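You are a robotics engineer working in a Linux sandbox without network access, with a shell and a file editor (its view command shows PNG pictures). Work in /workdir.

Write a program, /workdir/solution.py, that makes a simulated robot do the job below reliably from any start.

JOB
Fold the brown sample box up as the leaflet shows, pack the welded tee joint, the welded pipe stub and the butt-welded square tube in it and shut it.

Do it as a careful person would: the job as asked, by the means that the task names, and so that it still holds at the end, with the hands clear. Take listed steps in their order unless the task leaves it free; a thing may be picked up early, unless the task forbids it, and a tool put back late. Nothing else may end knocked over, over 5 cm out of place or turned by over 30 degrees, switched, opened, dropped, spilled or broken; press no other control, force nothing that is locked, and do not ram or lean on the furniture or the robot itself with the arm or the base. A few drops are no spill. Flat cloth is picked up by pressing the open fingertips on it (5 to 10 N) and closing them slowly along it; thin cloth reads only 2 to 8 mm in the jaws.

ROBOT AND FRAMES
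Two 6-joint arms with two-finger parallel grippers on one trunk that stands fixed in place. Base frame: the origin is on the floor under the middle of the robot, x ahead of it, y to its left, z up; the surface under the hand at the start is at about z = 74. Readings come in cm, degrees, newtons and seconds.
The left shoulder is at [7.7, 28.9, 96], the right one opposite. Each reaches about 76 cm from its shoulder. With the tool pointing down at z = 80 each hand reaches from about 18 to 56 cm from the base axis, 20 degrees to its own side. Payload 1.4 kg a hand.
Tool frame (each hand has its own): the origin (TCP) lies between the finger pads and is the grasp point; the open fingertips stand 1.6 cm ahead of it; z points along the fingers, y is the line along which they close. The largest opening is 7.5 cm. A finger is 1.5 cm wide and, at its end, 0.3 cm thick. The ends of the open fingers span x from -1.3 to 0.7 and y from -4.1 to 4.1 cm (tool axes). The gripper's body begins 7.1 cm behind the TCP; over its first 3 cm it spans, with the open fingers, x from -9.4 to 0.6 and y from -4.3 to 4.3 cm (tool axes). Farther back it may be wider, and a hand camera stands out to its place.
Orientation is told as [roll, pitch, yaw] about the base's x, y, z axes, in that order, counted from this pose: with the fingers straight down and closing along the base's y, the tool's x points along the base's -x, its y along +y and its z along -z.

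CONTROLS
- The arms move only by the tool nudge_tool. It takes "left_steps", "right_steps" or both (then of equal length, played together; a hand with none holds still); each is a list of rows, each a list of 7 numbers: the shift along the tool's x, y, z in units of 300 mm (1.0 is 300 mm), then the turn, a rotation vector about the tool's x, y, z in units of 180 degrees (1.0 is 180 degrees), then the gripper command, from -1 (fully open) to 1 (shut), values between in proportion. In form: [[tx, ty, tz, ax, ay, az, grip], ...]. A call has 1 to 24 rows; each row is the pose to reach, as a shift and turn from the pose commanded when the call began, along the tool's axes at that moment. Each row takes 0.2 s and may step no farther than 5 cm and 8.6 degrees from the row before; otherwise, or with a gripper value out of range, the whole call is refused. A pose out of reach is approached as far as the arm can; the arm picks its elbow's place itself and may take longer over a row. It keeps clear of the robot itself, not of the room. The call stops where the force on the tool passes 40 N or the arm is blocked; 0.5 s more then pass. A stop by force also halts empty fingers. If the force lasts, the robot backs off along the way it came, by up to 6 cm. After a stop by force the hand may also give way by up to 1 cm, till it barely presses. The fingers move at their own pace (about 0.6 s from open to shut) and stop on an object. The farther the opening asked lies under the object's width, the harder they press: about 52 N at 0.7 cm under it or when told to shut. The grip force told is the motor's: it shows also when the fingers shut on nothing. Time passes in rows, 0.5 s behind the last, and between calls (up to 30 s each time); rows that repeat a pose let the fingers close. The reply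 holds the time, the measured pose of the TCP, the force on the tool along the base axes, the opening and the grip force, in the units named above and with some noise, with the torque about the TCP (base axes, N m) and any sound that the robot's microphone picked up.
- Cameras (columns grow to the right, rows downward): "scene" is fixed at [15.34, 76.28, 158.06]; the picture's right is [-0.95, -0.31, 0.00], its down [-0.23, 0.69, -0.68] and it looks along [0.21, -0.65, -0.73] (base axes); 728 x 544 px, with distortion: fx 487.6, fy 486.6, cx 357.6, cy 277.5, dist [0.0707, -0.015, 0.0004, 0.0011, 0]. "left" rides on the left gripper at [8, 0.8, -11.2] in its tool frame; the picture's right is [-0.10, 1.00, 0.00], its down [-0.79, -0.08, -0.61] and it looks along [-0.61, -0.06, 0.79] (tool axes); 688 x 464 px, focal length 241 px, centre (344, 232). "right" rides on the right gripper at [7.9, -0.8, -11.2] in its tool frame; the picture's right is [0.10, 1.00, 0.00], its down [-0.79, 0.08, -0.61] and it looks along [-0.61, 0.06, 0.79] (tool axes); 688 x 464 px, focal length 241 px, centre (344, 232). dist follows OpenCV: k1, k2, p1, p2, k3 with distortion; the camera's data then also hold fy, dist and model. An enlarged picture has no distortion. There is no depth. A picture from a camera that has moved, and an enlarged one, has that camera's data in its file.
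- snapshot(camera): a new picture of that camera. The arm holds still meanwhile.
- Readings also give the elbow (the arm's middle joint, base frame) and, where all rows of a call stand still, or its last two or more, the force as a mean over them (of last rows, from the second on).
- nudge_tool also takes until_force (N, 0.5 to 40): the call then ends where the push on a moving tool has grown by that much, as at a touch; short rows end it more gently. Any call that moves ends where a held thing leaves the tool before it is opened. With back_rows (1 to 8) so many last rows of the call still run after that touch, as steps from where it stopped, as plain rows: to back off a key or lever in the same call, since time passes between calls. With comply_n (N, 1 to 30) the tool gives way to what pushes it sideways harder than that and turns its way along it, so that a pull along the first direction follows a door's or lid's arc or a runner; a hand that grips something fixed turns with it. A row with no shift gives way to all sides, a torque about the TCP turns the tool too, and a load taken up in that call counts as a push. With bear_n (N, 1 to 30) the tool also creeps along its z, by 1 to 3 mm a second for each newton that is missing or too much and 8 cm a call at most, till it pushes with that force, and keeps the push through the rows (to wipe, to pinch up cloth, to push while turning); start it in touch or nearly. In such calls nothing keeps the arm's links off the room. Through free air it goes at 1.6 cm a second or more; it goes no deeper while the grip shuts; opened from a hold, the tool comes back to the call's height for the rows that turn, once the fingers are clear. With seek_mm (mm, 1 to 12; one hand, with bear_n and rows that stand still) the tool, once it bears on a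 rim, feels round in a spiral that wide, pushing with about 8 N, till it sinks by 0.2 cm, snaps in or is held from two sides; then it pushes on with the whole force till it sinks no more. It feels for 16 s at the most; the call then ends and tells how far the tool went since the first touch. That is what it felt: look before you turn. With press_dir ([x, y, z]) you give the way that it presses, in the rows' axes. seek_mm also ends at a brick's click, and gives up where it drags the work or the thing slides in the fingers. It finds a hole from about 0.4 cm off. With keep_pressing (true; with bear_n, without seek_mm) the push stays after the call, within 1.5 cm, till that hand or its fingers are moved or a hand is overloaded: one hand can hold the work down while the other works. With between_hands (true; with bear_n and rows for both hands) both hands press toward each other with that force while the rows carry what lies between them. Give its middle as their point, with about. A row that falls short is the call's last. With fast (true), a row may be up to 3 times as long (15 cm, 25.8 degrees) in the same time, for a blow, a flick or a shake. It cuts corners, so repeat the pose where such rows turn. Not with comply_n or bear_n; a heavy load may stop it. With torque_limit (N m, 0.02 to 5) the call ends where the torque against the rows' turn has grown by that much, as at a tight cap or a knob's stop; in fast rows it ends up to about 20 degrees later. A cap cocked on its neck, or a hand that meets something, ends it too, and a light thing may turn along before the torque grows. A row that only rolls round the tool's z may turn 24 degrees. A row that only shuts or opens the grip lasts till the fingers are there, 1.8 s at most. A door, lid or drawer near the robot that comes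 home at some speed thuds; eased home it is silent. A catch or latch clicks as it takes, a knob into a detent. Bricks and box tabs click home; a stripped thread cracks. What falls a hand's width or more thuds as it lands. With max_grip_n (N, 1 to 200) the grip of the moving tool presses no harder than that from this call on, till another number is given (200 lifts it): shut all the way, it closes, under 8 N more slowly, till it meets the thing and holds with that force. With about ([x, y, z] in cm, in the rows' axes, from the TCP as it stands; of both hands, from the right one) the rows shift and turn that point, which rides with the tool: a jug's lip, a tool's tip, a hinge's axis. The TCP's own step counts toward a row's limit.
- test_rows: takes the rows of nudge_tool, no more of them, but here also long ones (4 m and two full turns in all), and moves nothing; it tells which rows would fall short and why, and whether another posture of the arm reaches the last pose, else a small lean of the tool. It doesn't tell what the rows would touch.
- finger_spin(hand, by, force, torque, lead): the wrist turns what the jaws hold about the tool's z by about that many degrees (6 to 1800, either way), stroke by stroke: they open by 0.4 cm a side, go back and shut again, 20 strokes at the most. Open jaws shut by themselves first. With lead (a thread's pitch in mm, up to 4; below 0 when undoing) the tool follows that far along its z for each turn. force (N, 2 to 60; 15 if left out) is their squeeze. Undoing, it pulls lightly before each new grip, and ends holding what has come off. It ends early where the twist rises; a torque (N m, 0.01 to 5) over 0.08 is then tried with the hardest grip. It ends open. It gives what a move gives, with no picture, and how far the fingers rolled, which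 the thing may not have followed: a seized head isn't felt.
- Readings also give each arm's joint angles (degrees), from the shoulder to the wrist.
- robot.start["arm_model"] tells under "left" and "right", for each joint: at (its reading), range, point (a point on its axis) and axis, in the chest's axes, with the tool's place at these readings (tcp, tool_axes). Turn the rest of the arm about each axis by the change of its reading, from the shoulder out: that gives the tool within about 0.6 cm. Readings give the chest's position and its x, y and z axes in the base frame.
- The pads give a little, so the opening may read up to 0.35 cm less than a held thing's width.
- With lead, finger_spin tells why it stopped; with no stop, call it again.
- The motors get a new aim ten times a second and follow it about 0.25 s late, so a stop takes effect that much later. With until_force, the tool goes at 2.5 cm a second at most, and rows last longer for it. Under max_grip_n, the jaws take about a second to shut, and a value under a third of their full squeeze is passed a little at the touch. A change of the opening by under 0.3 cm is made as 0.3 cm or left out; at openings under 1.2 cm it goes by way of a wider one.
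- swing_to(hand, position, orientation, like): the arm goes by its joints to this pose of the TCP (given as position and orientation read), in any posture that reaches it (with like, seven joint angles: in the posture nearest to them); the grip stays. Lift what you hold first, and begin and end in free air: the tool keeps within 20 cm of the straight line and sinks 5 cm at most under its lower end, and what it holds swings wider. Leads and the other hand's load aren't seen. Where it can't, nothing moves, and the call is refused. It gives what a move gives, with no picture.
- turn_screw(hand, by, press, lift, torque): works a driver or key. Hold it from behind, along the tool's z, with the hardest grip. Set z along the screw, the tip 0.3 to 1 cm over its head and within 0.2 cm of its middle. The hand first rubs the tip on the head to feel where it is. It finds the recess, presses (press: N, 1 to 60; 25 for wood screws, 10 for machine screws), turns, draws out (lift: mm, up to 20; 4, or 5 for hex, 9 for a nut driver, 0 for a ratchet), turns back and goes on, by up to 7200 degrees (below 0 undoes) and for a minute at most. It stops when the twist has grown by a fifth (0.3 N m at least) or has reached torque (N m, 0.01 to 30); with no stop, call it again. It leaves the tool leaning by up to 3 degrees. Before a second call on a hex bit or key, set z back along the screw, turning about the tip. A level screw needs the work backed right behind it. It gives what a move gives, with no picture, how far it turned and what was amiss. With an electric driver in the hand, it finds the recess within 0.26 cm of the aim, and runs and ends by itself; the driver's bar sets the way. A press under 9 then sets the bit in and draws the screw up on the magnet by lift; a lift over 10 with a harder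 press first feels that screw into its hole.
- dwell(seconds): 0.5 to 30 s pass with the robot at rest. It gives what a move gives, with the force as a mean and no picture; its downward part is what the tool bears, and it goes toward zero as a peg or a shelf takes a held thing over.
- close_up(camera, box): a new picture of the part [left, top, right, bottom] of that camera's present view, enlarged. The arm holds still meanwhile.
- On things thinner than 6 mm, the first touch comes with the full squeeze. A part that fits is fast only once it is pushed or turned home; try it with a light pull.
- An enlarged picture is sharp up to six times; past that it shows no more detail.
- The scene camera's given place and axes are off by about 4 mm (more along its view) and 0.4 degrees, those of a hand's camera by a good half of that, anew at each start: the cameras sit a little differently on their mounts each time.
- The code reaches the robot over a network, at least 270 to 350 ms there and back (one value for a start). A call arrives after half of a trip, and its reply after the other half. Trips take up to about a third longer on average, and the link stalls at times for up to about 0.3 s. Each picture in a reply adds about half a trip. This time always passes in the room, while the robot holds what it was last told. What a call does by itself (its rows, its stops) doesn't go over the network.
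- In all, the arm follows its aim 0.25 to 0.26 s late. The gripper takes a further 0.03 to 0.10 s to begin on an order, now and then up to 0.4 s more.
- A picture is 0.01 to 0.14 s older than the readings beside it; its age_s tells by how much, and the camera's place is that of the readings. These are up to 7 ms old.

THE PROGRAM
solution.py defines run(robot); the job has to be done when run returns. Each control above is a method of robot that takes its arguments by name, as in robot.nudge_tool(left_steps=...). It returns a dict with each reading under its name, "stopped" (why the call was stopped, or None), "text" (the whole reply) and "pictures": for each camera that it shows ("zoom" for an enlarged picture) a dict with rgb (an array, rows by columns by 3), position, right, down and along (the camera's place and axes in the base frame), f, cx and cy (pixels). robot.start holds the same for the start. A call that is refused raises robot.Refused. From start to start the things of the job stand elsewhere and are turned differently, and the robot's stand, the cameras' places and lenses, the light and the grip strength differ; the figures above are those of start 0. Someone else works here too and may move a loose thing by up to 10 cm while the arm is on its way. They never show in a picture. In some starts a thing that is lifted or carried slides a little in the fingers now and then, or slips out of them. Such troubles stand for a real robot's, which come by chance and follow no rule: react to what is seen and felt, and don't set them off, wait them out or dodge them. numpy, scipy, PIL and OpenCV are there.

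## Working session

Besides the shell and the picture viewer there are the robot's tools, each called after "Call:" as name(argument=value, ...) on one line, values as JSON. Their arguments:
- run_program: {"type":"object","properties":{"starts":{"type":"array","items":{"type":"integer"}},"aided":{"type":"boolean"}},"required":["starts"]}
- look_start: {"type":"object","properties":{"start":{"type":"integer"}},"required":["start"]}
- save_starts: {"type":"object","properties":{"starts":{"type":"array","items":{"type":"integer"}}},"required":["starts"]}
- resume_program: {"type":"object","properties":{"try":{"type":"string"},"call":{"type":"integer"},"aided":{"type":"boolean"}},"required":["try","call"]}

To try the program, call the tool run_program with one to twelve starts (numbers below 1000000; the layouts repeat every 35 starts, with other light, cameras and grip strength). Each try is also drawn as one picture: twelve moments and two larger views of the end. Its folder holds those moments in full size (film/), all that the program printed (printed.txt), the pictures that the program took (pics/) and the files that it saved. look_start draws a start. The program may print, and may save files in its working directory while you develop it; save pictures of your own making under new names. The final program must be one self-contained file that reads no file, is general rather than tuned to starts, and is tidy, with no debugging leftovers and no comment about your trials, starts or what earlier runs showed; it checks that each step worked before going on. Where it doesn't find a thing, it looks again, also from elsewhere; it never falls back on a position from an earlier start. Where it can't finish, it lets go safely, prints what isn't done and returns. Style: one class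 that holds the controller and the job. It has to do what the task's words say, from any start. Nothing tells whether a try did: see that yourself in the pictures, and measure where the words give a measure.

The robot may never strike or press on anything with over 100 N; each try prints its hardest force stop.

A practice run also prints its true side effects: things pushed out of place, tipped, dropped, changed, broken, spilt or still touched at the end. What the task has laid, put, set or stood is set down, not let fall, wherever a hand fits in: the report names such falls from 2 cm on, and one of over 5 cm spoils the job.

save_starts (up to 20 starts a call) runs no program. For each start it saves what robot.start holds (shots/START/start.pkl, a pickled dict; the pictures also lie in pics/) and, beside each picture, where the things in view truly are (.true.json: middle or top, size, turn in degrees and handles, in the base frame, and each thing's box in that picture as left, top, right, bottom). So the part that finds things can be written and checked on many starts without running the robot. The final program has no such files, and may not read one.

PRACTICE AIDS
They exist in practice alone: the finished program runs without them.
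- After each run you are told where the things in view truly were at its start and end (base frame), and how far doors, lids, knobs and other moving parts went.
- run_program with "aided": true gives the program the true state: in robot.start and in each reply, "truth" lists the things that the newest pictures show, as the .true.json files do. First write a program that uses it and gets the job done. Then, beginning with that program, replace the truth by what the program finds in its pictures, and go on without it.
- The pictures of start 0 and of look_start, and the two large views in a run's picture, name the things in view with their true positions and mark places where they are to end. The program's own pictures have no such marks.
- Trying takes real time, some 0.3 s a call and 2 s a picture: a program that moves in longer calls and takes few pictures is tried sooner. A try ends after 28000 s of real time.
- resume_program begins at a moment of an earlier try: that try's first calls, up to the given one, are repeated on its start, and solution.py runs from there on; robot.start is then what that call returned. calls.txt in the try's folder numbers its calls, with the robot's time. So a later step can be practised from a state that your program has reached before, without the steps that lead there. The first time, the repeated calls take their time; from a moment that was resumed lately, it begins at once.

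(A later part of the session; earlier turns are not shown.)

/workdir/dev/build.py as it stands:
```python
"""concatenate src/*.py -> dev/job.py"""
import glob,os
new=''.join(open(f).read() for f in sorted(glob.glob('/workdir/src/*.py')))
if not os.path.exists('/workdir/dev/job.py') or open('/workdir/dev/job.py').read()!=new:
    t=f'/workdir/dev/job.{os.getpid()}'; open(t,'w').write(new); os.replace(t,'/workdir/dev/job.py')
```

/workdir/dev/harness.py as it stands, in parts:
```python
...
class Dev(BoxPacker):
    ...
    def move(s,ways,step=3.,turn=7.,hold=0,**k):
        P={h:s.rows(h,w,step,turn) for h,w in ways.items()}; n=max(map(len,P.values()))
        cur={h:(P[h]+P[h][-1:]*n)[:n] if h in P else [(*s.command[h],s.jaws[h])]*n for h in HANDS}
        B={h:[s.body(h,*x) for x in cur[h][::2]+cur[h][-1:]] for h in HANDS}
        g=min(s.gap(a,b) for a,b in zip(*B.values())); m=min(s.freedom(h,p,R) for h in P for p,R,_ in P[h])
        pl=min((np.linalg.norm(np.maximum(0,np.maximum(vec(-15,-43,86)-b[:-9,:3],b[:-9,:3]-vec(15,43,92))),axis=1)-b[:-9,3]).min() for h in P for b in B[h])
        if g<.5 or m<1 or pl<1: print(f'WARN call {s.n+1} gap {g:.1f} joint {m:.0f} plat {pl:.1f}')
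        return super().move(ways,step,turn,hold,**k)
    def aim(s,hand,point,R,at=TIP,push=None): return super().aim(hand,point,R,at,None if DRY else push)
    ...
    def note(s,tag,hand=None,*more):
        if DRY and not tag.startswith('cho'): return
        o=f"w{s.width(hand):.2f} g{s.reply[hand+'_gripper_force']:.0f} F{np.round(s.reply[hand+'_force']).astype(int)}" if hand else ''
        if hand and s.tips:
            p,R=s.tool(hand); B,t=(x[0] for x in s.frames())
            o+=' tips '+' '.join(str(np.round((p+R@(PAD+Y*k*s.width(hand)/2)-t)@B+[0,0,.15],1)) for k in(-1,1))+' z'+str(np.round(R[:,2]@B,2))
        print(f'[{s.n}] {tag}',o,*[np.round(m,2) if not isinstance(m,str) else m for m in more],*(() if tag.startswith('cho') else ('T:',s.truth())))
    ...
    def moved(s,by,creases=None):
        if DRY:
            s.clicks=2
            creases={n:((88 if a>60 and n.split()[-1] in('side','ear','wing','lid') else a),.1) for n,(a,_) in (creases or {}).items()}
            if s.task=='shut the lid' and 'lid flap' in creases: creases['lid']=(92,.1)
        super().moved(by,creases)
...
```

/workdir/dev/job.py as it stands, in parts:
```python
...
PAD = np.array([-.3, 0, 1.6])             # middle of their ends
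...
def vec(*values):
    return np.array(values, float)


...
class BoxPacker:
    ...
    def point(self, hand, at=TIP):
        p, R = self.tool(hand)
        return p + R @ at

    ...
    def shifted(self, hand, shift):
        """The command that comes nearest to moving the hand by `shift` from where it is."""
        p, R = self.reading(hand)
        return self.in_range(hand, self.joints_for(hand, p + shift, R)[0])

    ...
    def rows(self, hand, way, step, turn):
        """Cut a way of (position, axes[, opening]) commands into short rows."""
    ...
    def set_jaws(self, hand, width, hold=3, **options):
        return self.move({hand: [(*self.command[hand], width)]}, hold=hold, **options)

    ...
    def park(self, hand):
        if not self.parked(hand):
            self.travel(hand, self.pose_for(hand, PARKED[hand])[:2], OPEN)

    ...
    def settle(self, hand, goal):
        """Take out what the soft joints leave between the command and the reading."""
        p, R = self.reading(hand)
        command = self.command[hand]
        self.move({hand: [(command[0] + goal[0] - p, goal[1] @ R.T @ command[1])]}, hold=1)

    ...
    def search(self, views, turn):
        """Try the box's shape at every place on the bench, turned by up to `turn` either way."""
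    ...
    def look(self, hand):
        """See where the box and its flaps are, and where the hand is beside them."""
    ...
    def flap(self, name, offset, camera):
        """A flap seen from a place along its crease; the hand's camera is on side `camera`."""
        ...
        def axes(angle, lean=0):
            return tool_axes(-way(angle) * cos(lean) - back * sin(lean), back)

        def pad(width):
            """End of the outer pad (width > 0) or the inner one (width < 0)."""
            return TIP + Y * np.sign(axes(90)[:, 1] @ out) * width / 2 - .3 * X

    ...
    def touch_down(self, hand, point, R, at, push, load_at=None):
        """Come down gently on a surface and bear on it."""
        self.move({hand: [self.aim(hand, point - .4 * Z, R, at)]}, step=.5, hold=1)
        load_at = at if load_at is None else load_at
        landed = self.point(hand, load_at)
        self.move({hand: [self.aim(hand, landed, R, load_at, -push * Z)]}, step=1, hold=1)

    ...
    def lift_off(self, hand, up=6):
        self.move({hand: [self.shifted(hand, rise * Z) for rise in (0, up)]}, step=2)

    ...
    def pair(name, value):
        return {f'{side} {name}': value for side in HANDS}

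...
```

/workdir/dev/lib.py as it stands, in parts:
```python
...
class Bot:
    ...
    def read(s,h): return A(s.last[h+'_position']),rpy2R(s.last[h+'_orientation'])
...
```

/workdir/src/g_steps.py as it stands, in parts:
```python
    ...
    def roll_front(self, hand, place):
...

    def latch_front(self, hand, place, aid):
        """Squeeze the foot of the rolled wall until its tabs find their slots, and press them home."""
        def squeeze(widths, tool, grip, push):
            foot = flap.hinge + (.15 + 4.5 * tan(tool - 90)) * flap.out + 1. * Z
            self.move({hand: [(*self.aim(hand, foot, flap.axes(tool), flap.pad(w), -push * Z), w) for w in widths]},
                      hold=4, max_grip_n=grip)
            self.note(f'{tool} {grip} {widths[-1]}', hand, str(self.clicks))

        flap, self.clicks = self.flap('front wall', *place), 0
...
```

```bash
cd /workdir; cat > /tmp/st.py <<'E'
import glob,re
for f in sorted(glob.glob('/workdir/runs/*/printed.txt')):
    L=open(f).read().split('\n')
    idx=[i for i,l in enumerate(L) if re.match(r'\[\d+\] r w',l) and 'tips' in l]
    if not idx: continue
    i0=idx[0]; rows=[]
    i=i0
    while i<len(L) and not re.search(r'\] front ',L[i]): rows.append(L[i]); i+=1
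    def g(l,k):
        m=re.search(r' '+k+r'=(-?\d+)',l); return int(m.group(1)) if m else 0
    R=[l for l in rows if re.match(r'\[\d+\] r w',l)]
    S=[l for l in rows if re.match(r'\[\d+\] (98|91|90|101|95) ',l)]
    fin=L[i] if i<len(L) else ''
    print(f.split('/')[3],'S',g(R[0],'LS'),g(R[0],'RS'),'E',g(R[0],'LFE'),g(R[0],'RFE'),'WT0',g(R[0],'WT'),g(R[0],'IW'),'| maxE',max(g(l,'LFE') for l in R),max(g(l,'RFE') for l in R),'maxFW',max(g(l,'FW') for l in R),'WTmax',max(g(l,'WT') for l in R),'end',g(R[-1],'WT'),g(R[-1],'IW'),'| sq',[g(l,'WT') for l in S][:7],'h',[re.findall(r'([\d.]+)\] z',l)[:1] for l in S[3:4]],'| fin',g(fin,'FW'),g(fin,'WT'),g(fin,'IW'))
E
python3 /tmp/st.py
```

```text
066_start27 S 83 83 E 82 82 WT0 26 33 | maxE 95 95 maxFW 91 WTmax 52 end 52 122 | sq [] h [] | fin 0 0 0
084_start27 S 83 91 E 91 89 WT0 20 5 | maxE 129 104 maxFW 90 WTmax 98 end 61 57 | sq [] h [] | fin 52 57 54
086_start27 S 83 91 E 91 89 WT0 20 5 | maxE 94 90 maxFW 90 WTmax 97 end 97 61 | sq [] h [] | fin 0 0 0
087_start27 S 83 84 E 91 89 WT0 13 5 | maxE 98 100 maxFW 91 WTmax 97 end 97 52 | sq [69, 70, 71, 71, 72, 77] h [['0.8']] | fin 90 77 102
092_start39 S 88 84 E 91 91 WT0 0 0 | maxE 94 96 maxFW 91 WTmax 97 end 97 52 | sq [68, 69, 72, 77, 77, 79, 79] h [['1.2']] | fin 90 88 91
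092_start48 S 87 85 E 89 91 WT0 8 4 | maxE 92 94 maxFW 90 WTmax 97 end 97 54 | sq [69, 69, 71, 74, 75, 77, 77] h [['0.7']] | fin 90 88 91
092_start62 S 83 84 E 91 90 WT0 6 6 | maxE 103 106 maxFW 92 WTmax 97 end 97 54 | sq [68, 69, 70, 75, 77, 78, 78] h [['1.1']] | fin 90 90 90
092_start67 S 85 83 E 91 90 WT0 4 5 | maxE 106 102 maxFW 92 WTmax 97 end 97 50 | sq [69, 69, 72, 80, 79, 80, 80] h [['1.2']] | fin 90 82 97
099_start102 S 85 84 E 91 90 WT0 11 4 | maxE 100 98 maxFW 91 WTmax 97 end 97 51 | sq [69, 69, 71, 76, 76, 79, 78] h [['1.1']] | fin 90 83 96
099_start70 S 87 80 E -38 0 WT0 28 2 | maxE -38 0 maxFW 0 WTmax 28 end 28 2 | sq [] h [] | fin 0 0 0
099_start75 S 90 91 E 90 90 WT0 8 3 | maxE 90 90 maxFW 90 WTmax 97 end 96 57 | sq [69, 69, 70, 72, 74, 77, 77] h [['0.4']] | fin 90 93 86
099_start88 S 88 82 E 89 86 WT0 6 5 | maxE 93 97 maxFW 91 WTmax 97 end 97 55 | sq [68, 68, 70, 75, 76, 78, 78] h [['0.5']] | fin 90 90 90
101_start36 S 84 84 E 90 90 WT0 8 2 | maxE 99 101 maxFW 91 WTmax 97 end 96 55 | sq [68, 69, 69, 71, 70, 70, 70] h [['0.4']] | fin 90 70 108
101_start41 S 87 86 E 90 91 WT0 10 2 | maxE 92 95 maxFW 91 WTmax 97 end 97 55 | sq [70, 71, 72, 77, 78, 80, 80] h [['0.6']] | fin 90 91 88
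101_start47 S 82 84 E 90 91 WT0 7 4 | maxE 104 107 maxFW 92 WTmax 68 end 59 91 | sq [64, 64, 64, 64, 54, 59, 51] h [['0.8']] | fin 90 52 122
101_start63 S 81 85 E 90 90 WT0 10 3 | maxE 98 103 maxFW 91 WTmax 97 end 97 56 | sq [69, 70, 71, 74, 76, 79, 79] h [['0.6']] | fin 90 90 89
```

```bash
cd /workdir; for r in 092_start62 092_start67 101_start63 101_start41; do echo == $r; grep -E "chose  (right|left) \(-?[0-9.]+, -?1\) \(" runs/$r/printed.txt | head -1;  awk '/MARK raised/{f=1} /MARK rolled/{exit} f' runs/$r/printed.txt | cut -c1-230 | sed 's/LBE=[0-9]* //; s/RBE=[0-9]* //; s/|.*//'; done
```

```text
== 092_start62
[214] chose  right (0, 1) (-1, 0, -30) 8.75
MARK raised call 235 t 663.6
[237] r w3.04 g0 F[-2 -2  1] tips [ -0.2 -19.2   5.9] [ -0.2 -16.3   6.8] z[ 0.    0.31 -0.95] [ 0.13 -0.06 -0.11] T: FW=45 WT=6 IW=6 LS=83 LFE=91 RS=84 RFE=90 
[238] r w4.00 g0 F[-2 -2  0] tips [  0.1 -14.9   7.8] [  0.1 -11.1   9. ] z[-0.01  0.32 -0.95] [ 0.07 -0.1  -0.09] T: FW=71 WT=8 IW=7 LS=83 LFE=91 RS=84 RFE=90 
[239] r w4.59 g0 F[-1 -2  0] tips [  0.1 -12.6   8.1] [ 0.1 -8.2  9.6] z[-0.    0.33 -0.95] [-0.06 -0.35 -0.18] T: FW=88 WT=8 IW=8 LS=83 LFE=91 RS=84 RFE=90 
[240] r w4.96 g0 F[-1 -3  1] tips [  0.2 -12.    7.9] [ 0.1 -7.3  9.5] z[ 0.01  0.33 -0.94] [-0.15 -0.35 -0.31] T: FW=90 WT=12 IW=11 LS=83 LFE=91 RS=84 RFE=91 
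[241] r w4.96 g0 F[ 0 -3  4] tips [  0.1 -11.    7.4] [ 0.1 -6.3  9. ] z[ 0.01  0.33 -0.94] [-0.21 -0.25 -0.5 ] T: FW=91 WT=20 IW=17 LS=83 LFE=99 RS=84 RFE=101 
[242] r w5.27 g0 F[-1 -3  4] tips [  0.2 -10.2   6.3] [ 0.1 -5.2  8. ] z[ 0.01  0.33 -0.94] [-0.33 -0.39 -0.55] T: FW=92 WT=36 IW=20 LS=83 LFE=103 RS=84 RFE=106 
[243] r w5.30 g1 F[3 2 4] tips [ 0.2 -9.8  5.1] [ 0.2 -4.8  6.9] z[ 0.02  0.34 -0.94] [-0.53 -0.63 -0.47] T: FW=91 WT=54 IW=20 LS=83 LFE=98 RS=84 RFE=98 
[244] r w5.02 g2 F[1 2 6] tips [ 0.3 -9.8  4.5] [ 0.3 -5.   6.1] z[ 0.03  0.32 -0.95] [-0.73 -0.78 -0.6 ] T: FW=89 WT=63 IW=23 LS=84 LFE=96 RS=84 RFE=95 
[245] r w4.77 g2 F[2 2 4] tips [  0.1 -10.    3. ] [ 0.2 -5.4  4.1] z[ 0.03  0.23 -0.97] [-0.85 -0.69  0.  ] T: FW=87 WT=94 IW=25 LS=89 LFE=89 RS=89 RFE=89 
[246] r w4.00 g1 F[2 1 5] tips [ 0.1 -9.5  3.2] [ 0.1 -5.5  3.7] z[ 0.03  0.14 -0.99] [-0.94 -0.68  0.  ] T: FW=88 WT=97 IW=29 LS=90 LFE=90 RS=90 RFE=90 
[247] r w3.60 g1 F[0 0 4] tips [-0.1 -9.2  1.9] [-0.1 -5.6  2. ] z[ 0.02  0.03 -1.  ] [-0.88 -0.69  0.  ] T: FW=89 WT=97 IW=50 LS=90 LFE=90 RS=90 RFE=90 
[248] r w3.60 g1 F[-1  0  3] tips [-0.2 -9.2  1.3] [-0.1 -5.6  1.3] z[ 0.02  0.01 -1.  ] [-0.78 -0.8   0.  ] T: FW=89 WT=97 IW=54 LS=90 LFE=90 RS=90 RFE=90 
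== 092_start67
[191] chose  left (2.5, -1) (1, -20, -30) 7.68
MARK raised call 212 t 563.9
[214] r w3.02 g0 F[ 2  2 -1] tips [  2.5 -16.    6.9] [  2.5 -18.8   6. ] z[ 0.01  0.31 -0.95] [ 0.02 -0.04  0.  ] T: FW=45 WT=4 IW=5 LS=85 LFE=91 RS=83 RFE=90 
[215] r w4.01 g0 F[2 2 0] tips [  2.5 -11.1   9. ] [  2.5 -14.9   7.8] z[-0.    0.31 -0.95] [ 0.02 -0.    0.  ] T: FW=72 WT=5 IW=6 LS=85 LFE=91 RS=83 RFE=90 
[216] r w4.58 g0 F[2 3 0] tips [ 2.5 -8.2  9.4] [  2.5 -12.5   7.9] z[ 0.01  0.33 -0.94] [0.04 0.31 0.  ] T: FW=89 WT=6 IW=6 LS=85 LFE=91 RS=83 RFE=90 
[217] r w4.96 g0 F[1 4 0] tips [ 2.5 -7.3  9.3] [  2.5 -12.    7.6] z[ 0.    0.33 -0.94] [0.03 0.34 0.  ] T: FW=91 WT=10 IW=10 LS=85 LFE=91 RS=83 RFE=91 
[218] r w4.98 g0 F[2 4 4] tips [ 2.5 -6.4  8.8] [  2.4 -11.2   7.2] z[ 0.    0.32 -0.95] [-0.02  0.15 -0.03] T: FW=91 WT=17 IW=16 LS=84 LFE=103 RS=82 RFE=99 
[219] r w5.25 g0 F[2 2 4] tips [ 2.5 -5.5  8. ] [  2.4 -10.5   6.4] z[ 0.    0.31 -0.95] [-0.06  0.11 -0.08] T: FW=92 WT=32 IW=18 LS=84 LFE=106 RS=82 RFE=102 
[220] r w5.27 g1 F[-1  1  6] tips [ 2.4 -5.2  7.2] [  2.4 -10.3   5.5] z[-0.    0.31 -0.95] [-0.12  0.09 -0.21] T: FW=91 WT=45 IW=17 LS=84 LFE=102 RS=82 RFE=98 
[221] r w5.02 g2 F[-1  0  6] tips [ 2.5 -5.   6. ] [ 2.4 -9.8  4.5] z[-0.    0.29 -0.96] [-0.13  0.26 -0.22] T: FW=91 WT=63 IW=19 LS=84 LFE=98 RS=84 RFE=99 
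[222] r w4.62 g1 F[0 0 6] tips [ 2.5 -5.   4.8] [ 2.5 -9.5  3.7] z[-0.    0.24 -0.97] [-0.13  0.48 -0.12] T: FW=91 WT=74 IW=26 LS=87 LFE=97 RS=87 RFE=97 
[223] r w4.01 g1 F[1 0 6] tips [ 2.5 -5.6  3.3] [ 2.5 -9.6  2.8] z[-0.01  0.12 -0.99] [-0.17  0.42  0.  ] T: FW=88 WT=97 IW=31 LS=90 LFE=90 RS=90 RFE=90 
[224] r w3.63 g1 F[0 0 5] tips [ 2.5 -5.4  2.2] [ 2.5 -9.   2.1] z[-0.    0.03 -1.  ] [-0.12  0.59  0.  ] T: FW=88 WT=97 IW=42 LS=90 LFE=90 RS=90 RFE=90 
[225] r w3.57 g0 F[ 0 -1  6] tips [ 2.6 -5.6  1.6] [ 2.6 -9.2  1.6] z[-0. -0. -1.] [-0.06  0.64 -0.1 ] T: FW=89 WT=97 IW=50 LS=90 LFE=90 RS=90 RFE=90 
== 101_start63
[250] chose  right (2.5, 1) (-1, 0, -30) 8.5
MARK raised call 272 t 685.4
[274] r w3.03 g0 F[-2 -3 -1] tips [ -2.6 -18.9   6.2] [ -2.6 -16.1   7.1] z[-0.    0.32 -0.95] [ 0.06  0.03 -0.12] T: FW=45 WT=10 IW=3 LS=81 LFE=90 RS=85 RFE=90 
[275] r w3.99 g0 F[-1 -2 -1] tips [ -2.4 -14.9   7.9] [ -2.4 -11.1   9.2] z[-0.    0.32 -0.95] [ 0.02  0.02 -0.21] T: FW=71 WT=11 IW=4 LS=81 LFE=90 RS=85 RFE=90 
[276] r w4.59 g0 F[-1 -2  0] tips [ -2.5 -12.4   8.2] [-2.5 -8.1  9.7] z[ 0.    0.34 -0.94] [-0.04 -0.36 -0.38] T: FW=89 WT=12 IW=4 LS=81 LFE=90 RS=85 RFE=90 
[277] r w4.95 g0 F[-2 -3  1] tips [ -2.4 -11.9   7.9] [-2.5 -7.2  9.5] z[ 0.01  0.33 -0.94] [-0.07 -0.46 -0.51] T: FW=90 WT=18 IW=7 LS=81 LFE=92 RS=85 RFE=91 
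[278] r w4.98 g0 F[-2 -3  4] tips [ -2.5 -10.9   7.2] [-2.5 -6.2  8.9] z[ 0.    0.33 -0.94] [-0.09 -0.43 -0.62] T: FW=91 WT=28 IW=14 LS=81 LFE=94 RS=85 RFE=99 
[279] r w5.28 g0 F[-2 -3  4] tips [ -2.4 -10.2   6.1] [-2.5 -5.2  7.8] z[ 0.01  0.33 -0.94] [-0.14 -0.59 -0.53] T: FW=91 WT=46 IW=14 LS=81 LFE=98 RS=85 RFE=103 
[280] r w5.28 g1 F[0 1 8] tips [ -2.4 -10.1   5.6] [-2.4 -5.1  7.3] z[ 0.01  0.33 -0.94] [-0.21 -0.63 -0.8 ] T: FW=91 WT=50 IW=18 LS=81 LFE=98 RS=85 RFE=102 
[281] r w5.01 g2 F[0 0 6] tips [-2.3 -9.8  4. ] [-2.3 -5.1  5.6] z[ 0.01  0.31 -0.95] [-0.34 -0.74 -0.53] T: FW=90 WT=75 IW=20 LS=87 LFE=97 RS=87 RFE=96 
[282] r w4.74 g2 F[0 1 5] tips [ -2.5 -10.1   3.1] [-2.5 -5.5  4.2] z[ 0.02  0.23 -0.97] [-0.35 -0.6   0.  ] T: FW=88 WT=97 IW=21 LS=90 LFE=90 RS=90 RFE=90 
[283] r w3.99 g1 F[-3 -3  7] tips [-2.6 -9.6  3.2] [-2.6 -5.7  3.7] z[ 0.01  0.13 -0.99] [-0.3  -0.51  0.  ] T: FW=88 WT=97 IW=30 LS=90 LFE=90 RS=90 RFE=90 
[284] r w3.60 g1 F[-1  0  4] tips [-2.6 -9.2  1.7] [-2.5 -5.6  1.8] z[ 0.01  0.02 -1.  ] [-0.29 -0.55  0.  ] T: FW=89 WT=97 IW=50 LS=90 LFE=90 RS=90 RFE=90 
[285] r w3.57 g1 F[-4 -4  4] tips [-2.6 -9.3  0.6] [-2.6 -5.8  0.5] z[ 0.01 -0.02 -1.  ] [-0.21 -0.51  0.  ] T: FW=89 WT=97 IW=56 LS=90 LFE=90 RS=90 RFE=90 
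== 101_start41
[256] chose  right (0, 1) (-1, 0, -30) 8.23
MARK raised call 278 t 713.1
[280] r w3.01 g0 F[-2  0  0] tips [ -0.  -19.2   5.9] [ -0.  -16.4   6.9] z[ 0.    0.32 -0.95] [ 0.03  0.06 -0.09] T: FW=45 WT=10 IW=2 LS=87 LFE=90 RS=86 RFE=91 
[281] r w3.98 g0 F[0 0 0] tips [  0.  -14.8   7.8] [  0.  -11.    9.1] z[ 0.01  0.31 -0.95] [ 0.01 -0.02 -0.1 ] T: FW=72 WT=12 IW=3 LS=87 LFE=90 RS=86 RFE=91 
[282] r w4.45 g0 F[-2 -2  0] tips [  0.  -12.5   8. ] [ 0.  -8.3  9.4] z[-0.    0.32 -0.95] [-0.03 -0.3  -0.09] T: FW=89 WT=12 IW=3 LS=87 LFE=90 RS=86 RFE=91 
[283] r w5.02 g0 F[-1 -3  0] tips [ -0.  -12.1   7.7] [-0.  -7.4  9.4] z[-0.    0.32 -0.95] [-0.01 -0.3  -0.09] T: FW=90 WT=18 IW=7 LS=87 LFE=90 RS=86 RFE=91 
[284] r w5.02 g0 F[-2 -4  4] tips [ -0.  -11.3   7.4] [-0.  -6.6  8.9] z[-0.    0.31 -0.95] [ 0.06 -0.01 -0.21] T: FW=90 WT=26 IW=12 LS=87 LFE=90 RS=86 RFE=91 
[285] r w5.02 g0 F[-1 -4  4] tips [ -0.  -10.3   6.3] [-0.  -5.5  7.8] z[-0.    0.31 -0.95] [ 0.08 -0.03 -0.15] T: FW=91 WT=46 IW=14 LS=87 LFE=92 RS=86 RFE=93 
[286] r w5.07 g2 F[-6 -2  5] tips [  0.  -10.    5.2] [ 0.  -5.2  6.8] z[ 0.    0.31 -0.95] [ 0.06 -0.1  -0.04] T: FW=90 WT=62 IW=14 LS=87 LFE=92 RS=86 RFE=94 
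[287] r w5.06 g1 F[0 1 4] tips [  0.1 -10.1   4.2] [ 0.1 -5.2  5.6] z[ 0.    0.28 -0.96] [-0.01 -0.09  0.  ] T: FW=89 WT=83 IW=14 LS=88 LFE=92 RS=88 RFE=95 
[288] r w4.50 g1 F[0 0 6] tips [ 0.1 -9.9  3.6] [ 0.  -5.5  4.5] z[ 0.    0.21 -0.98] [-0.03 -0.01  0.  ] T: FW=88 WT=97 IW=17 LS=90 LFE=90 RS=90 RFE=90 
[289] r w3.90 g0 F[2 1 6] tips [ 0.  -9.4  3.1] [ 0.  -5.5  3.5] z[-0.    0.11 -0.99] [-0.05 -0.06  0.  ] T: FW=88 WT=97 IW=34 LS=90 LFE=90 RS=90 RFE=90 
[290] r w3.62 g0 F[-1  0  4] tips [ 0.  -9.1  1.6] [ 0.  -5.5  1.7] z[-0.    0.01 -1.  ] [-0.07 -0.18  0.  ] T: FW=89 WT=97 IW=50 LS=90 LFE=90 RS=90 RFE=90 
[291] r w3.38 g8 F[8 6 2] tips [ 0.  -9.   0.7] [ 0.  -5.6  0.6] z[ 0.   -0.02 -1.  ] [-0.11 -0.32  0.  ] T: FW=89 WT=97 IW=55 LS=90 LFE=90 RS=90 RFE=90 
```

```bash
cd /workdir; cat > /tmp/st2.py <<'E'
import glob,re
for f in sorted(glob.glob('/workdir/runs/092*/printed.txt')+glob.glob('/workdir/runs/099*/printed.txt')+glob.glob('/workdir/runs/101*/printed.txt')):
    L=open(f).read().split('\n')
    def g(l,k):
        m=re.search(r' '+k+r'=(-?\d+)',l); return int(m.group(1)) if m else 0
    print('==',f.split('/')[3])
    out=[]
    for l in L:
        if 'MARK raised' in l: break
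        m=re.match(r'\[(\d+)\] (top|swung|over|pressed|ear|slid|raised|chose)',l)
        if m and m.group(2)=='chose': out.append('\n   '+l.split('chose')[1][:48]+':')
        elif m: out.append(f"{m.group(2)} {g(l,'LS')}/{g(l,'RS')}"+(f"(e{g(l,'LFE')},{g(l,'RFE')})" if m.group(2) in('over','pressed') else ''))
    print(' '.join(out))
E
python3 /tmp/st2.py | cut -c1-200
```

```text
== 092_start39
slid 0/0 
     left ('left side', -5, -1, 120) None 5.68: top 116/0 swung 63/0 over 137/0(e-6,0) pressed 81/0(e0,0) over 148/0(e-28,0) pressed 88/0(e-13,0) slid 86/0 
     left ('right side', 0, 1, 143) None 8.72: top 86/141 swung 86/84 
     right ('right front ear', 1, 80) None 7.44: top 86/81 ear 86/81 slid 88/81 
     left ('left front ear', 1, 87) None 8.94: top 88/81 ear 88/81 
     left ('right back ear', -1, 87) None 8.61: top 88/87 ear 88/84 
     left ('left back ear', -1, 87) None 6.31: top 89/84 ear 88/84 
     left ('wall top', 3.3, 1, 90) None 7.54: 
     right (-2.5, 1) (-1, 0, -30) 8.75: raised 88/84
== 092_start48
slid 0/0 slid 0/0 slid 0/0 
     left ('left side', 5, 1, 120) None 1.2: top 119/0 swung 65/0 over 137/0(e-6,0) pressed 81/0(e0,0) over 148/0(e-28,0) pressed 88/0(e-12,0) slid 87/0 
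     left ('right side', 5, -1, 143) None 8.15: top 87/138 swung 87/82 
     right ('left front ear', 1, 87) None 9.0: top 88/82 ear 88/82 slid 86/82 
     right ('right front ear', 1, 87) None 8.42: top 86/87 ear 86/83 
     left ('right back ear', -1, 87) None 8.84: top 86/88 ear 86/83 
     right ('left back ear', -1, 87) None 5.51: top 92/83 ear 89/83 slid 87/83 
     right ('wall top', 3.3, 1, 90) None 8.67: 
     right (-2.5, 1) (-1, 0, -30) 8.73: raised 87/85
== 092_start62

     left ('right side', -5, 1, 143) None 7.07: top 0/140 swung 0/75 
     left ('right side', -5, 1, 143) None 7.92: top 0/140 swung 0/82 
     left ('left side', 0, 1, 120) None 6.48: top 117/82 swung 63/82 over 135/82(e-2,0) pressed 80/82(e0,0) over 140/82(e-10,0) pressed 83/82(e0,0) 
     left ('left front ear', 1, 87) None 8.84: top 89/82 ear 83/82 slid 83/82 
     left ('right front ear', 1, 87) None 8.89: top 83/85 ear 83/84 
     left ('right back ear', -1, 87) None 9.0: top 82/85 ear 82/84 
     left ('left back ear', -1, 87) None 8.1: top 89/84 ear 83/84 slid 83/84 
     left ('wall top', 3.3, 1, 90) None 8.21: slid 83/84 
     right (0, 1) (-1, 0, -30) 8.75: raised 83/84
== 092_start67

     left ('right side', 0, 1, 120) None 6.58: top 0/115 swung 0/62 over 0/142(e0,-12) pressed 0/85(e0,0) slid 0/85 
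     left ('left side', 0, 1, 143) None 9.0: top 141/84 swung 84/84 
     left ('left front ear', -1, 87) None 9.0: top 87/84 ear 85/84 
     left ('right front ear', -1, 87) None 9.0: top 84/87 ear 84/85 
     left ('right back ear', 1, 87) None 9.0: top 84/88 ear 84/85 slid 84/83 
     left ('left back ear', 1, 87) None 8.86: top 87/83 ear 85/83 
     left ('wall top', 3.3, -1, 90) None 8.67: 
     left (2.5, -1) (1, -20, -30) 7.68: raised 85/83
== 099_start102

     left ('right side', 0, 1, 120) None 6.54: top 0/118 swung 0/63 over 0/140(e0,-9) pressed 0/84(e0,0) slid 0/84 
     left ('left side', 0, 1, 143) None 8.83: top 141/83 swung 84/83 
     left ('left front ear', -1, 87) None 9.0: top 88/83 ear 84/83 
     left ('right front ear', -1, 87) None 9.0: top 84/87 ear 84/84 
     left ('right back ear', 1, 87) None 9.0: top 84/87 ear 84/84 slid 84/84 
     left ('left back ear', 1, 87) None 9.0: top 87/84 ear 85/84 
     left ('wall top', 3.3, -1, 90) None 8.67: 
     left (5, -1) (1, 0, -30) 8.5: raised 85/84
== 099_start70

     left ('left side', 5, 1, 120) None 6.34: top 114/0 swung 62/0 over 142/0(e-12,0) pressed 84/0(e0,0) over 159/0(e-71,0) pressed 95/0(e-39,0) slid 87/0 
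     left ('right side', 0, -1, 143) None 8.81: top 87/141 swung 87/84 
     right ('left front ear', 1, 87) None 9.0: 
     right ('left front ear', 1, 87) None 8.26: 
     right ('left front ear', 1, 87) None 8.24: 
     right ('left front ear', 1, 87) None 8.19: 
     left ('right back ear', -1, 87) None 9.0: top 86/88 ear 86/84 slid 88/84 
     left ('left back ear', -1, 87) None 8.8: 
     left ('left back ear', -1, 87) None 9.0: 
     left ('left back ear', -1, 87) None 8.01: 
     left ('left back ear', -1, 87) None 8.4: slid 87/84 
     left ('wall top', 3.3, 1, 90) None 8.34: 
     right (5, 1) (-1, 0, -30) 8.4: raised 87/84 
     left ('wall top', 3.3, 1, 90) None 6.93: 
     right (5, 1) (-1, 0, -30) 8.5: raised 87/84 
     left ('wall top', 3.3, 1, 90) None 5.6: 
     right (2.5, 1) (-1, -10, -30) 8.5: raised 87/92 slid 87/84 
     right ('wall top', 3.3, 1, 90) None 8.37: 
     left ('right lid wing', -1.5, -1, 146) None 7.: top 87/84 swung 87/84 slid 87/84 
     left ('left lid wing', -1.5, 1, 120) None 5.97: top 87/84 swung 87/84 over 87/84(e-39,0) pressed 87/84(e-39,0) 
     left ('lid flap', 0, -1, 130) None 9.0: top 87/84 swung 87/84 
     left ('left lid wing', -1, -20, 55) (-1, 20, 2: 
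     left (0, -1, 22) (-1, -10, 28) 7.9: raised 87/84 
     right (-1, 24) None 6.0: slid 87/84 
     right (-1, 24) None -2.43: slid 87/84 
     right (1, 0) None -0.15: slid 87/84 
     right (-1, 24) None -1.89: slid 86/84 
     left (0, -1, 22) 0 7.25: slid 87/80 
     left (0, -1, 22) 0 7.44: 
     left (0, -1, 22) 0 7.45:
== 099_start75

     left ('left side', 5, 1, 120) None 4.88: top 115/2 swung 62/0 over 137/0(e-5,0) pressed 81/0(e0,0) over 150/0(e-34,0) pressed 89/0(e-16,0) slid 87/0 
     left ('right side', 5, -1, 143) None 8.2: top 87/139 swung 87/83 
     right ('left front ear', 1, 80) None 8.3: top 82/82 ear 82/82 slid 87/82 
     right ('right front ear', 1, 87) None 8.82: top 87/88 ear 87/83 
     left ('right back ear', -1, 87) None 9.0: top 87/88 ear 87/83 
     left ('left back ear', -1, 87) None 8.21: top 92/83 ear 90/83 slid 90/83 
     right ('wall top', 3.3, 1, 90) None 8.67: 
     right (-2.5, 1) (-1, 0, -30) 8.75: raised 90/91
== 099_start88
slid 0/0 
     left ('right side', -5, 1, 143) None 7.87: top 0/140 swung 0/84 slid 0/84 
     left ('left side', 0, 1, 120) None 4.15: top 118/83 swung 64/83 over 140/83(e-8,0) pressed 83/83(e0,0) over 156/83(e-63,0) pressed 93/83(e-31,0) slid 88/83 
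     left ('left front ear', 1, 87) None 8.87: 
     left ('left front ear', 1, 87) None 8.78: top 88/83 ear 89/83 slid 87/83 
     left ('right front ear', 1, 87) None 8.89: top 87/86 ear 87/84 
     left ('right front ear', 1, 87) None 9.0: top 87/86 ear 87/84 slid 88/84 
     left ('left back ear', -1, 87) None 9.0: 
     left ('left back ear', -1, 87) None 9.0: 
     left ('left back ear', -1, 87) None 9.0: 
     left ('left back ear', -1, 87) None 9.0: 
     left ('wall top', 3.3, 1, 90) None 8.4: slid 88/82 
     right (2.5, 1) (-1, 0, -30) 8.3: raised 88/82
== 101_start36

     left ('right side', 5, -1, 143) None 8.5: top 0/141 swung 0/84 slid 0/84 
     left ('left side', 0, 1, 120) None 7.08: top 118/84 swung 64/84 over 140/84(e-8,0) pressed 83/84(e0,0) 
     right ('left front ear', 1, 87) None 8.05: top 88/84 ear 84/84 slid 84/83 
     right ('right front ear', 1, 87) None 8.72: top 83/87 ear 83/84 
     left ('right back ear', -1, 87) None 9.0: top 83/88 ear 83/85 slid 84/84 
     left ('left back ear', -1, 87) None 9.0: top 87/84 ear 84/84 
     left ('wall top', 3.3, 1, 90) None 6.56: 
     right (-2.5, 1) (-1, 0, -30) 8.75: raised 84/84
== 101_start41
slid 0/0 slid 0/0 
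     left ('right side', 0, 1, 143) None 8.25: top 0/143 swung 0/85 slid 0/85 
     left ('left side', 0, 1, 120) None 3.15: top 116/84 swung 63/84 over 137/84(e-4,0) pressed 81/84(e0,0) over 145/84(e-20,0) pressed 86/84(e-8,0) slid 86/84 
     left ('left front ear', 1, 87) None 9.0: top 88/84 ear 87/84 slid 86/84 
     left ('right front ear', 1, 87) None 8.7: top 86/87 ear 86/85 
     left ('left back ear', -1, 87) None 9.0: top 92/85 ear 87/85 
     left ('right back ear', -1, 87) None 8.65: top 87/87 ear 87/86 slid 87/86 
     left ('wall top', 3.3, 1, 90) None 8.67: slid 87/85 
     right (0, 1) (-1, 0, -30) 8.23: raised 87/86
== 101_start47

     left ('right side', 0, 1, 143) None 8.29: top 0/140 swung 0/84 
     left ('left side', 0, 1, 120) None 6.98: top 118/83 swung 64/83 over 138/83(e-8,0) pressed 82/83(e0,0) 
     left ('left front ear', 1, 87) None 9.0: top 88/83 ear 82/83 slid 82/82 
     left ('right front ear', 1, 87) None 8.75: top 82/87 ear 82/84 
     left ('left back ear', -1, 87) None 9.0: top 87/84 ear 82/84 
     left ('right back ear', -1, 87) None 8.96: top 82/87 ear 82/84 slid 82/84 
     left ('wall top', 3.3, 1, 90) None 8.67: 
     right (-5, -1) (-1, 0, -30) 7.65: raised 82/84
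== 101_start63
slid 0/0 
     left ('right side', 0, -1, 143) None 8.26: top 0/139 swung 0/80 slid 0/83 
     left ('left side', 0, -1, 120) None 6.68: top 119/82 swung 64/82 over 137/82(e-5,0) pressed 81/82(e0,0) 
     left ('left front ear', 1, 87) None 9.0: top 88/82 ear 81/82 
     left ('right front ear', 1, 87) None 8.68: top 81/87 ear 81/83 
     left ('left back ear', -1, 87) None 9.0: top 87/82 ear 81/82 slid 81/82 
     left ('right back ear', -1, 87) None 8.93: top 81/87 ear 81/83 
     left ('wall top', 3.3, 1, 90) None 8.67: slid 81/83 
     right (2.5, 1) (-1, 0, -30) 8.5: raised 81/85
```

```bash
cd /workdir; cp -r src src_old15
python3 - <<'E'
f='src/g_steps.py'; s=open(f).read()
i=s.index('    def latch_front'); 
new='''    def drag_inner_wall(self, hand, flap):
        """Squeeze the foot of the rolled wall over its slots, ease the grip, and slide down with it."""
        def squeeze(widths, height, grip, push):
            foot = flap.hinge + .8 * flap.out + height * Z
            self.move({hand: [(*self.aim(hand, foot, flap.axes(98), flap.pad(w), -push * Z), w) for w in widths]},
                      step=1.5, hold=4, max_grip_n=grip)
            self.note(f'{height} {grip} {push}', hand, str(self.clicks))

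        squeeze([3, 2.5, 2, 1.5, 1, 0], 2, 200, 2)
        for grip, push in ((20, 12), (12, 18), (7, 18)):
            squeeze([0], 1, grip, push)
        foot = self.point(hand, PAD)
        squeeze([3], 1, 200, 0)
        return foot

    def latch_front(self, hand, place, aid):
        """Bring the tabs into their slots, and press on the wall top until they click."""
        flap, self.clicks = self.flap('front wall', *place), 0
        for inside in (.2, .4, 0):
            foot, R = self.drag_inner_wall(hand, flap), flap.axes(90)
            top = vec(*foot[:2], flap.hinge[2] + 5.6) - inside * flap.out
            astride, above = (self.aim(hand, top + rise * Z, R, PAD) for rise in (-3, 2.5))
            self.move({hand: [astride, above]}, hold=2)
            self.settle(hand, above)
            self.set_jaws(hand, 0)
            self.move({hand: [self.aim(hand, top + 1.2 * Z, R, PAD)]}, step=1.5)
            self.touch_down(hand, top, R, PAD, 26); self.note('press', hand, str(self.clicks))
            self.move({hand: [self.shifted(hand, 0 * Z), above, (*above, 4.5)]}, step=2, hold=2)
            if self.clicks >= 2:
                break
            self.move({hand: [self.aim(hand, top - 3 * Z - .7 * flap.out, R, PAD)]}, step=1.5)
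        self.lift_off(hand, 3 if self.clicks >= 2 else 8)
        self.lift_off(aid.hand, 7)
        self.park(aid.hand)
        self.moved(.5, self.pair('side', (88, 2)) | self.pair('front ear', (90, 1)))
        if self.clicks:
            self.moved(0, {'front wall': (90, .5), 'wall top': (89, .04), 'inner wall': (91, .04)})
        else:
            self.moved(0, {'front wall': (65, 15), 'wall top': (45, 15), 'inner wall': (55, 15)})
        self.look(hand); self.note('front'); self.tips = False
'''
open(f,'w').write(s[:i]+new)
E
cat > solution.py <<'E'
import sys; sys.path.insert(0,'/workdir/dev')
from harness import *
import harness; harness.FIX=False
def run(robot):
    b=Dev(robot,('101_start47',238)); b.show=('FW','WT','IW','LS','RS','LFE','RFE')
    b.roll_front('right',(-5,-1))
    b.latch_front('right',(-5,-1),SimpleNamespace(hand='left'))
E
python3 dev/build.py
```

```text
(no output)
```

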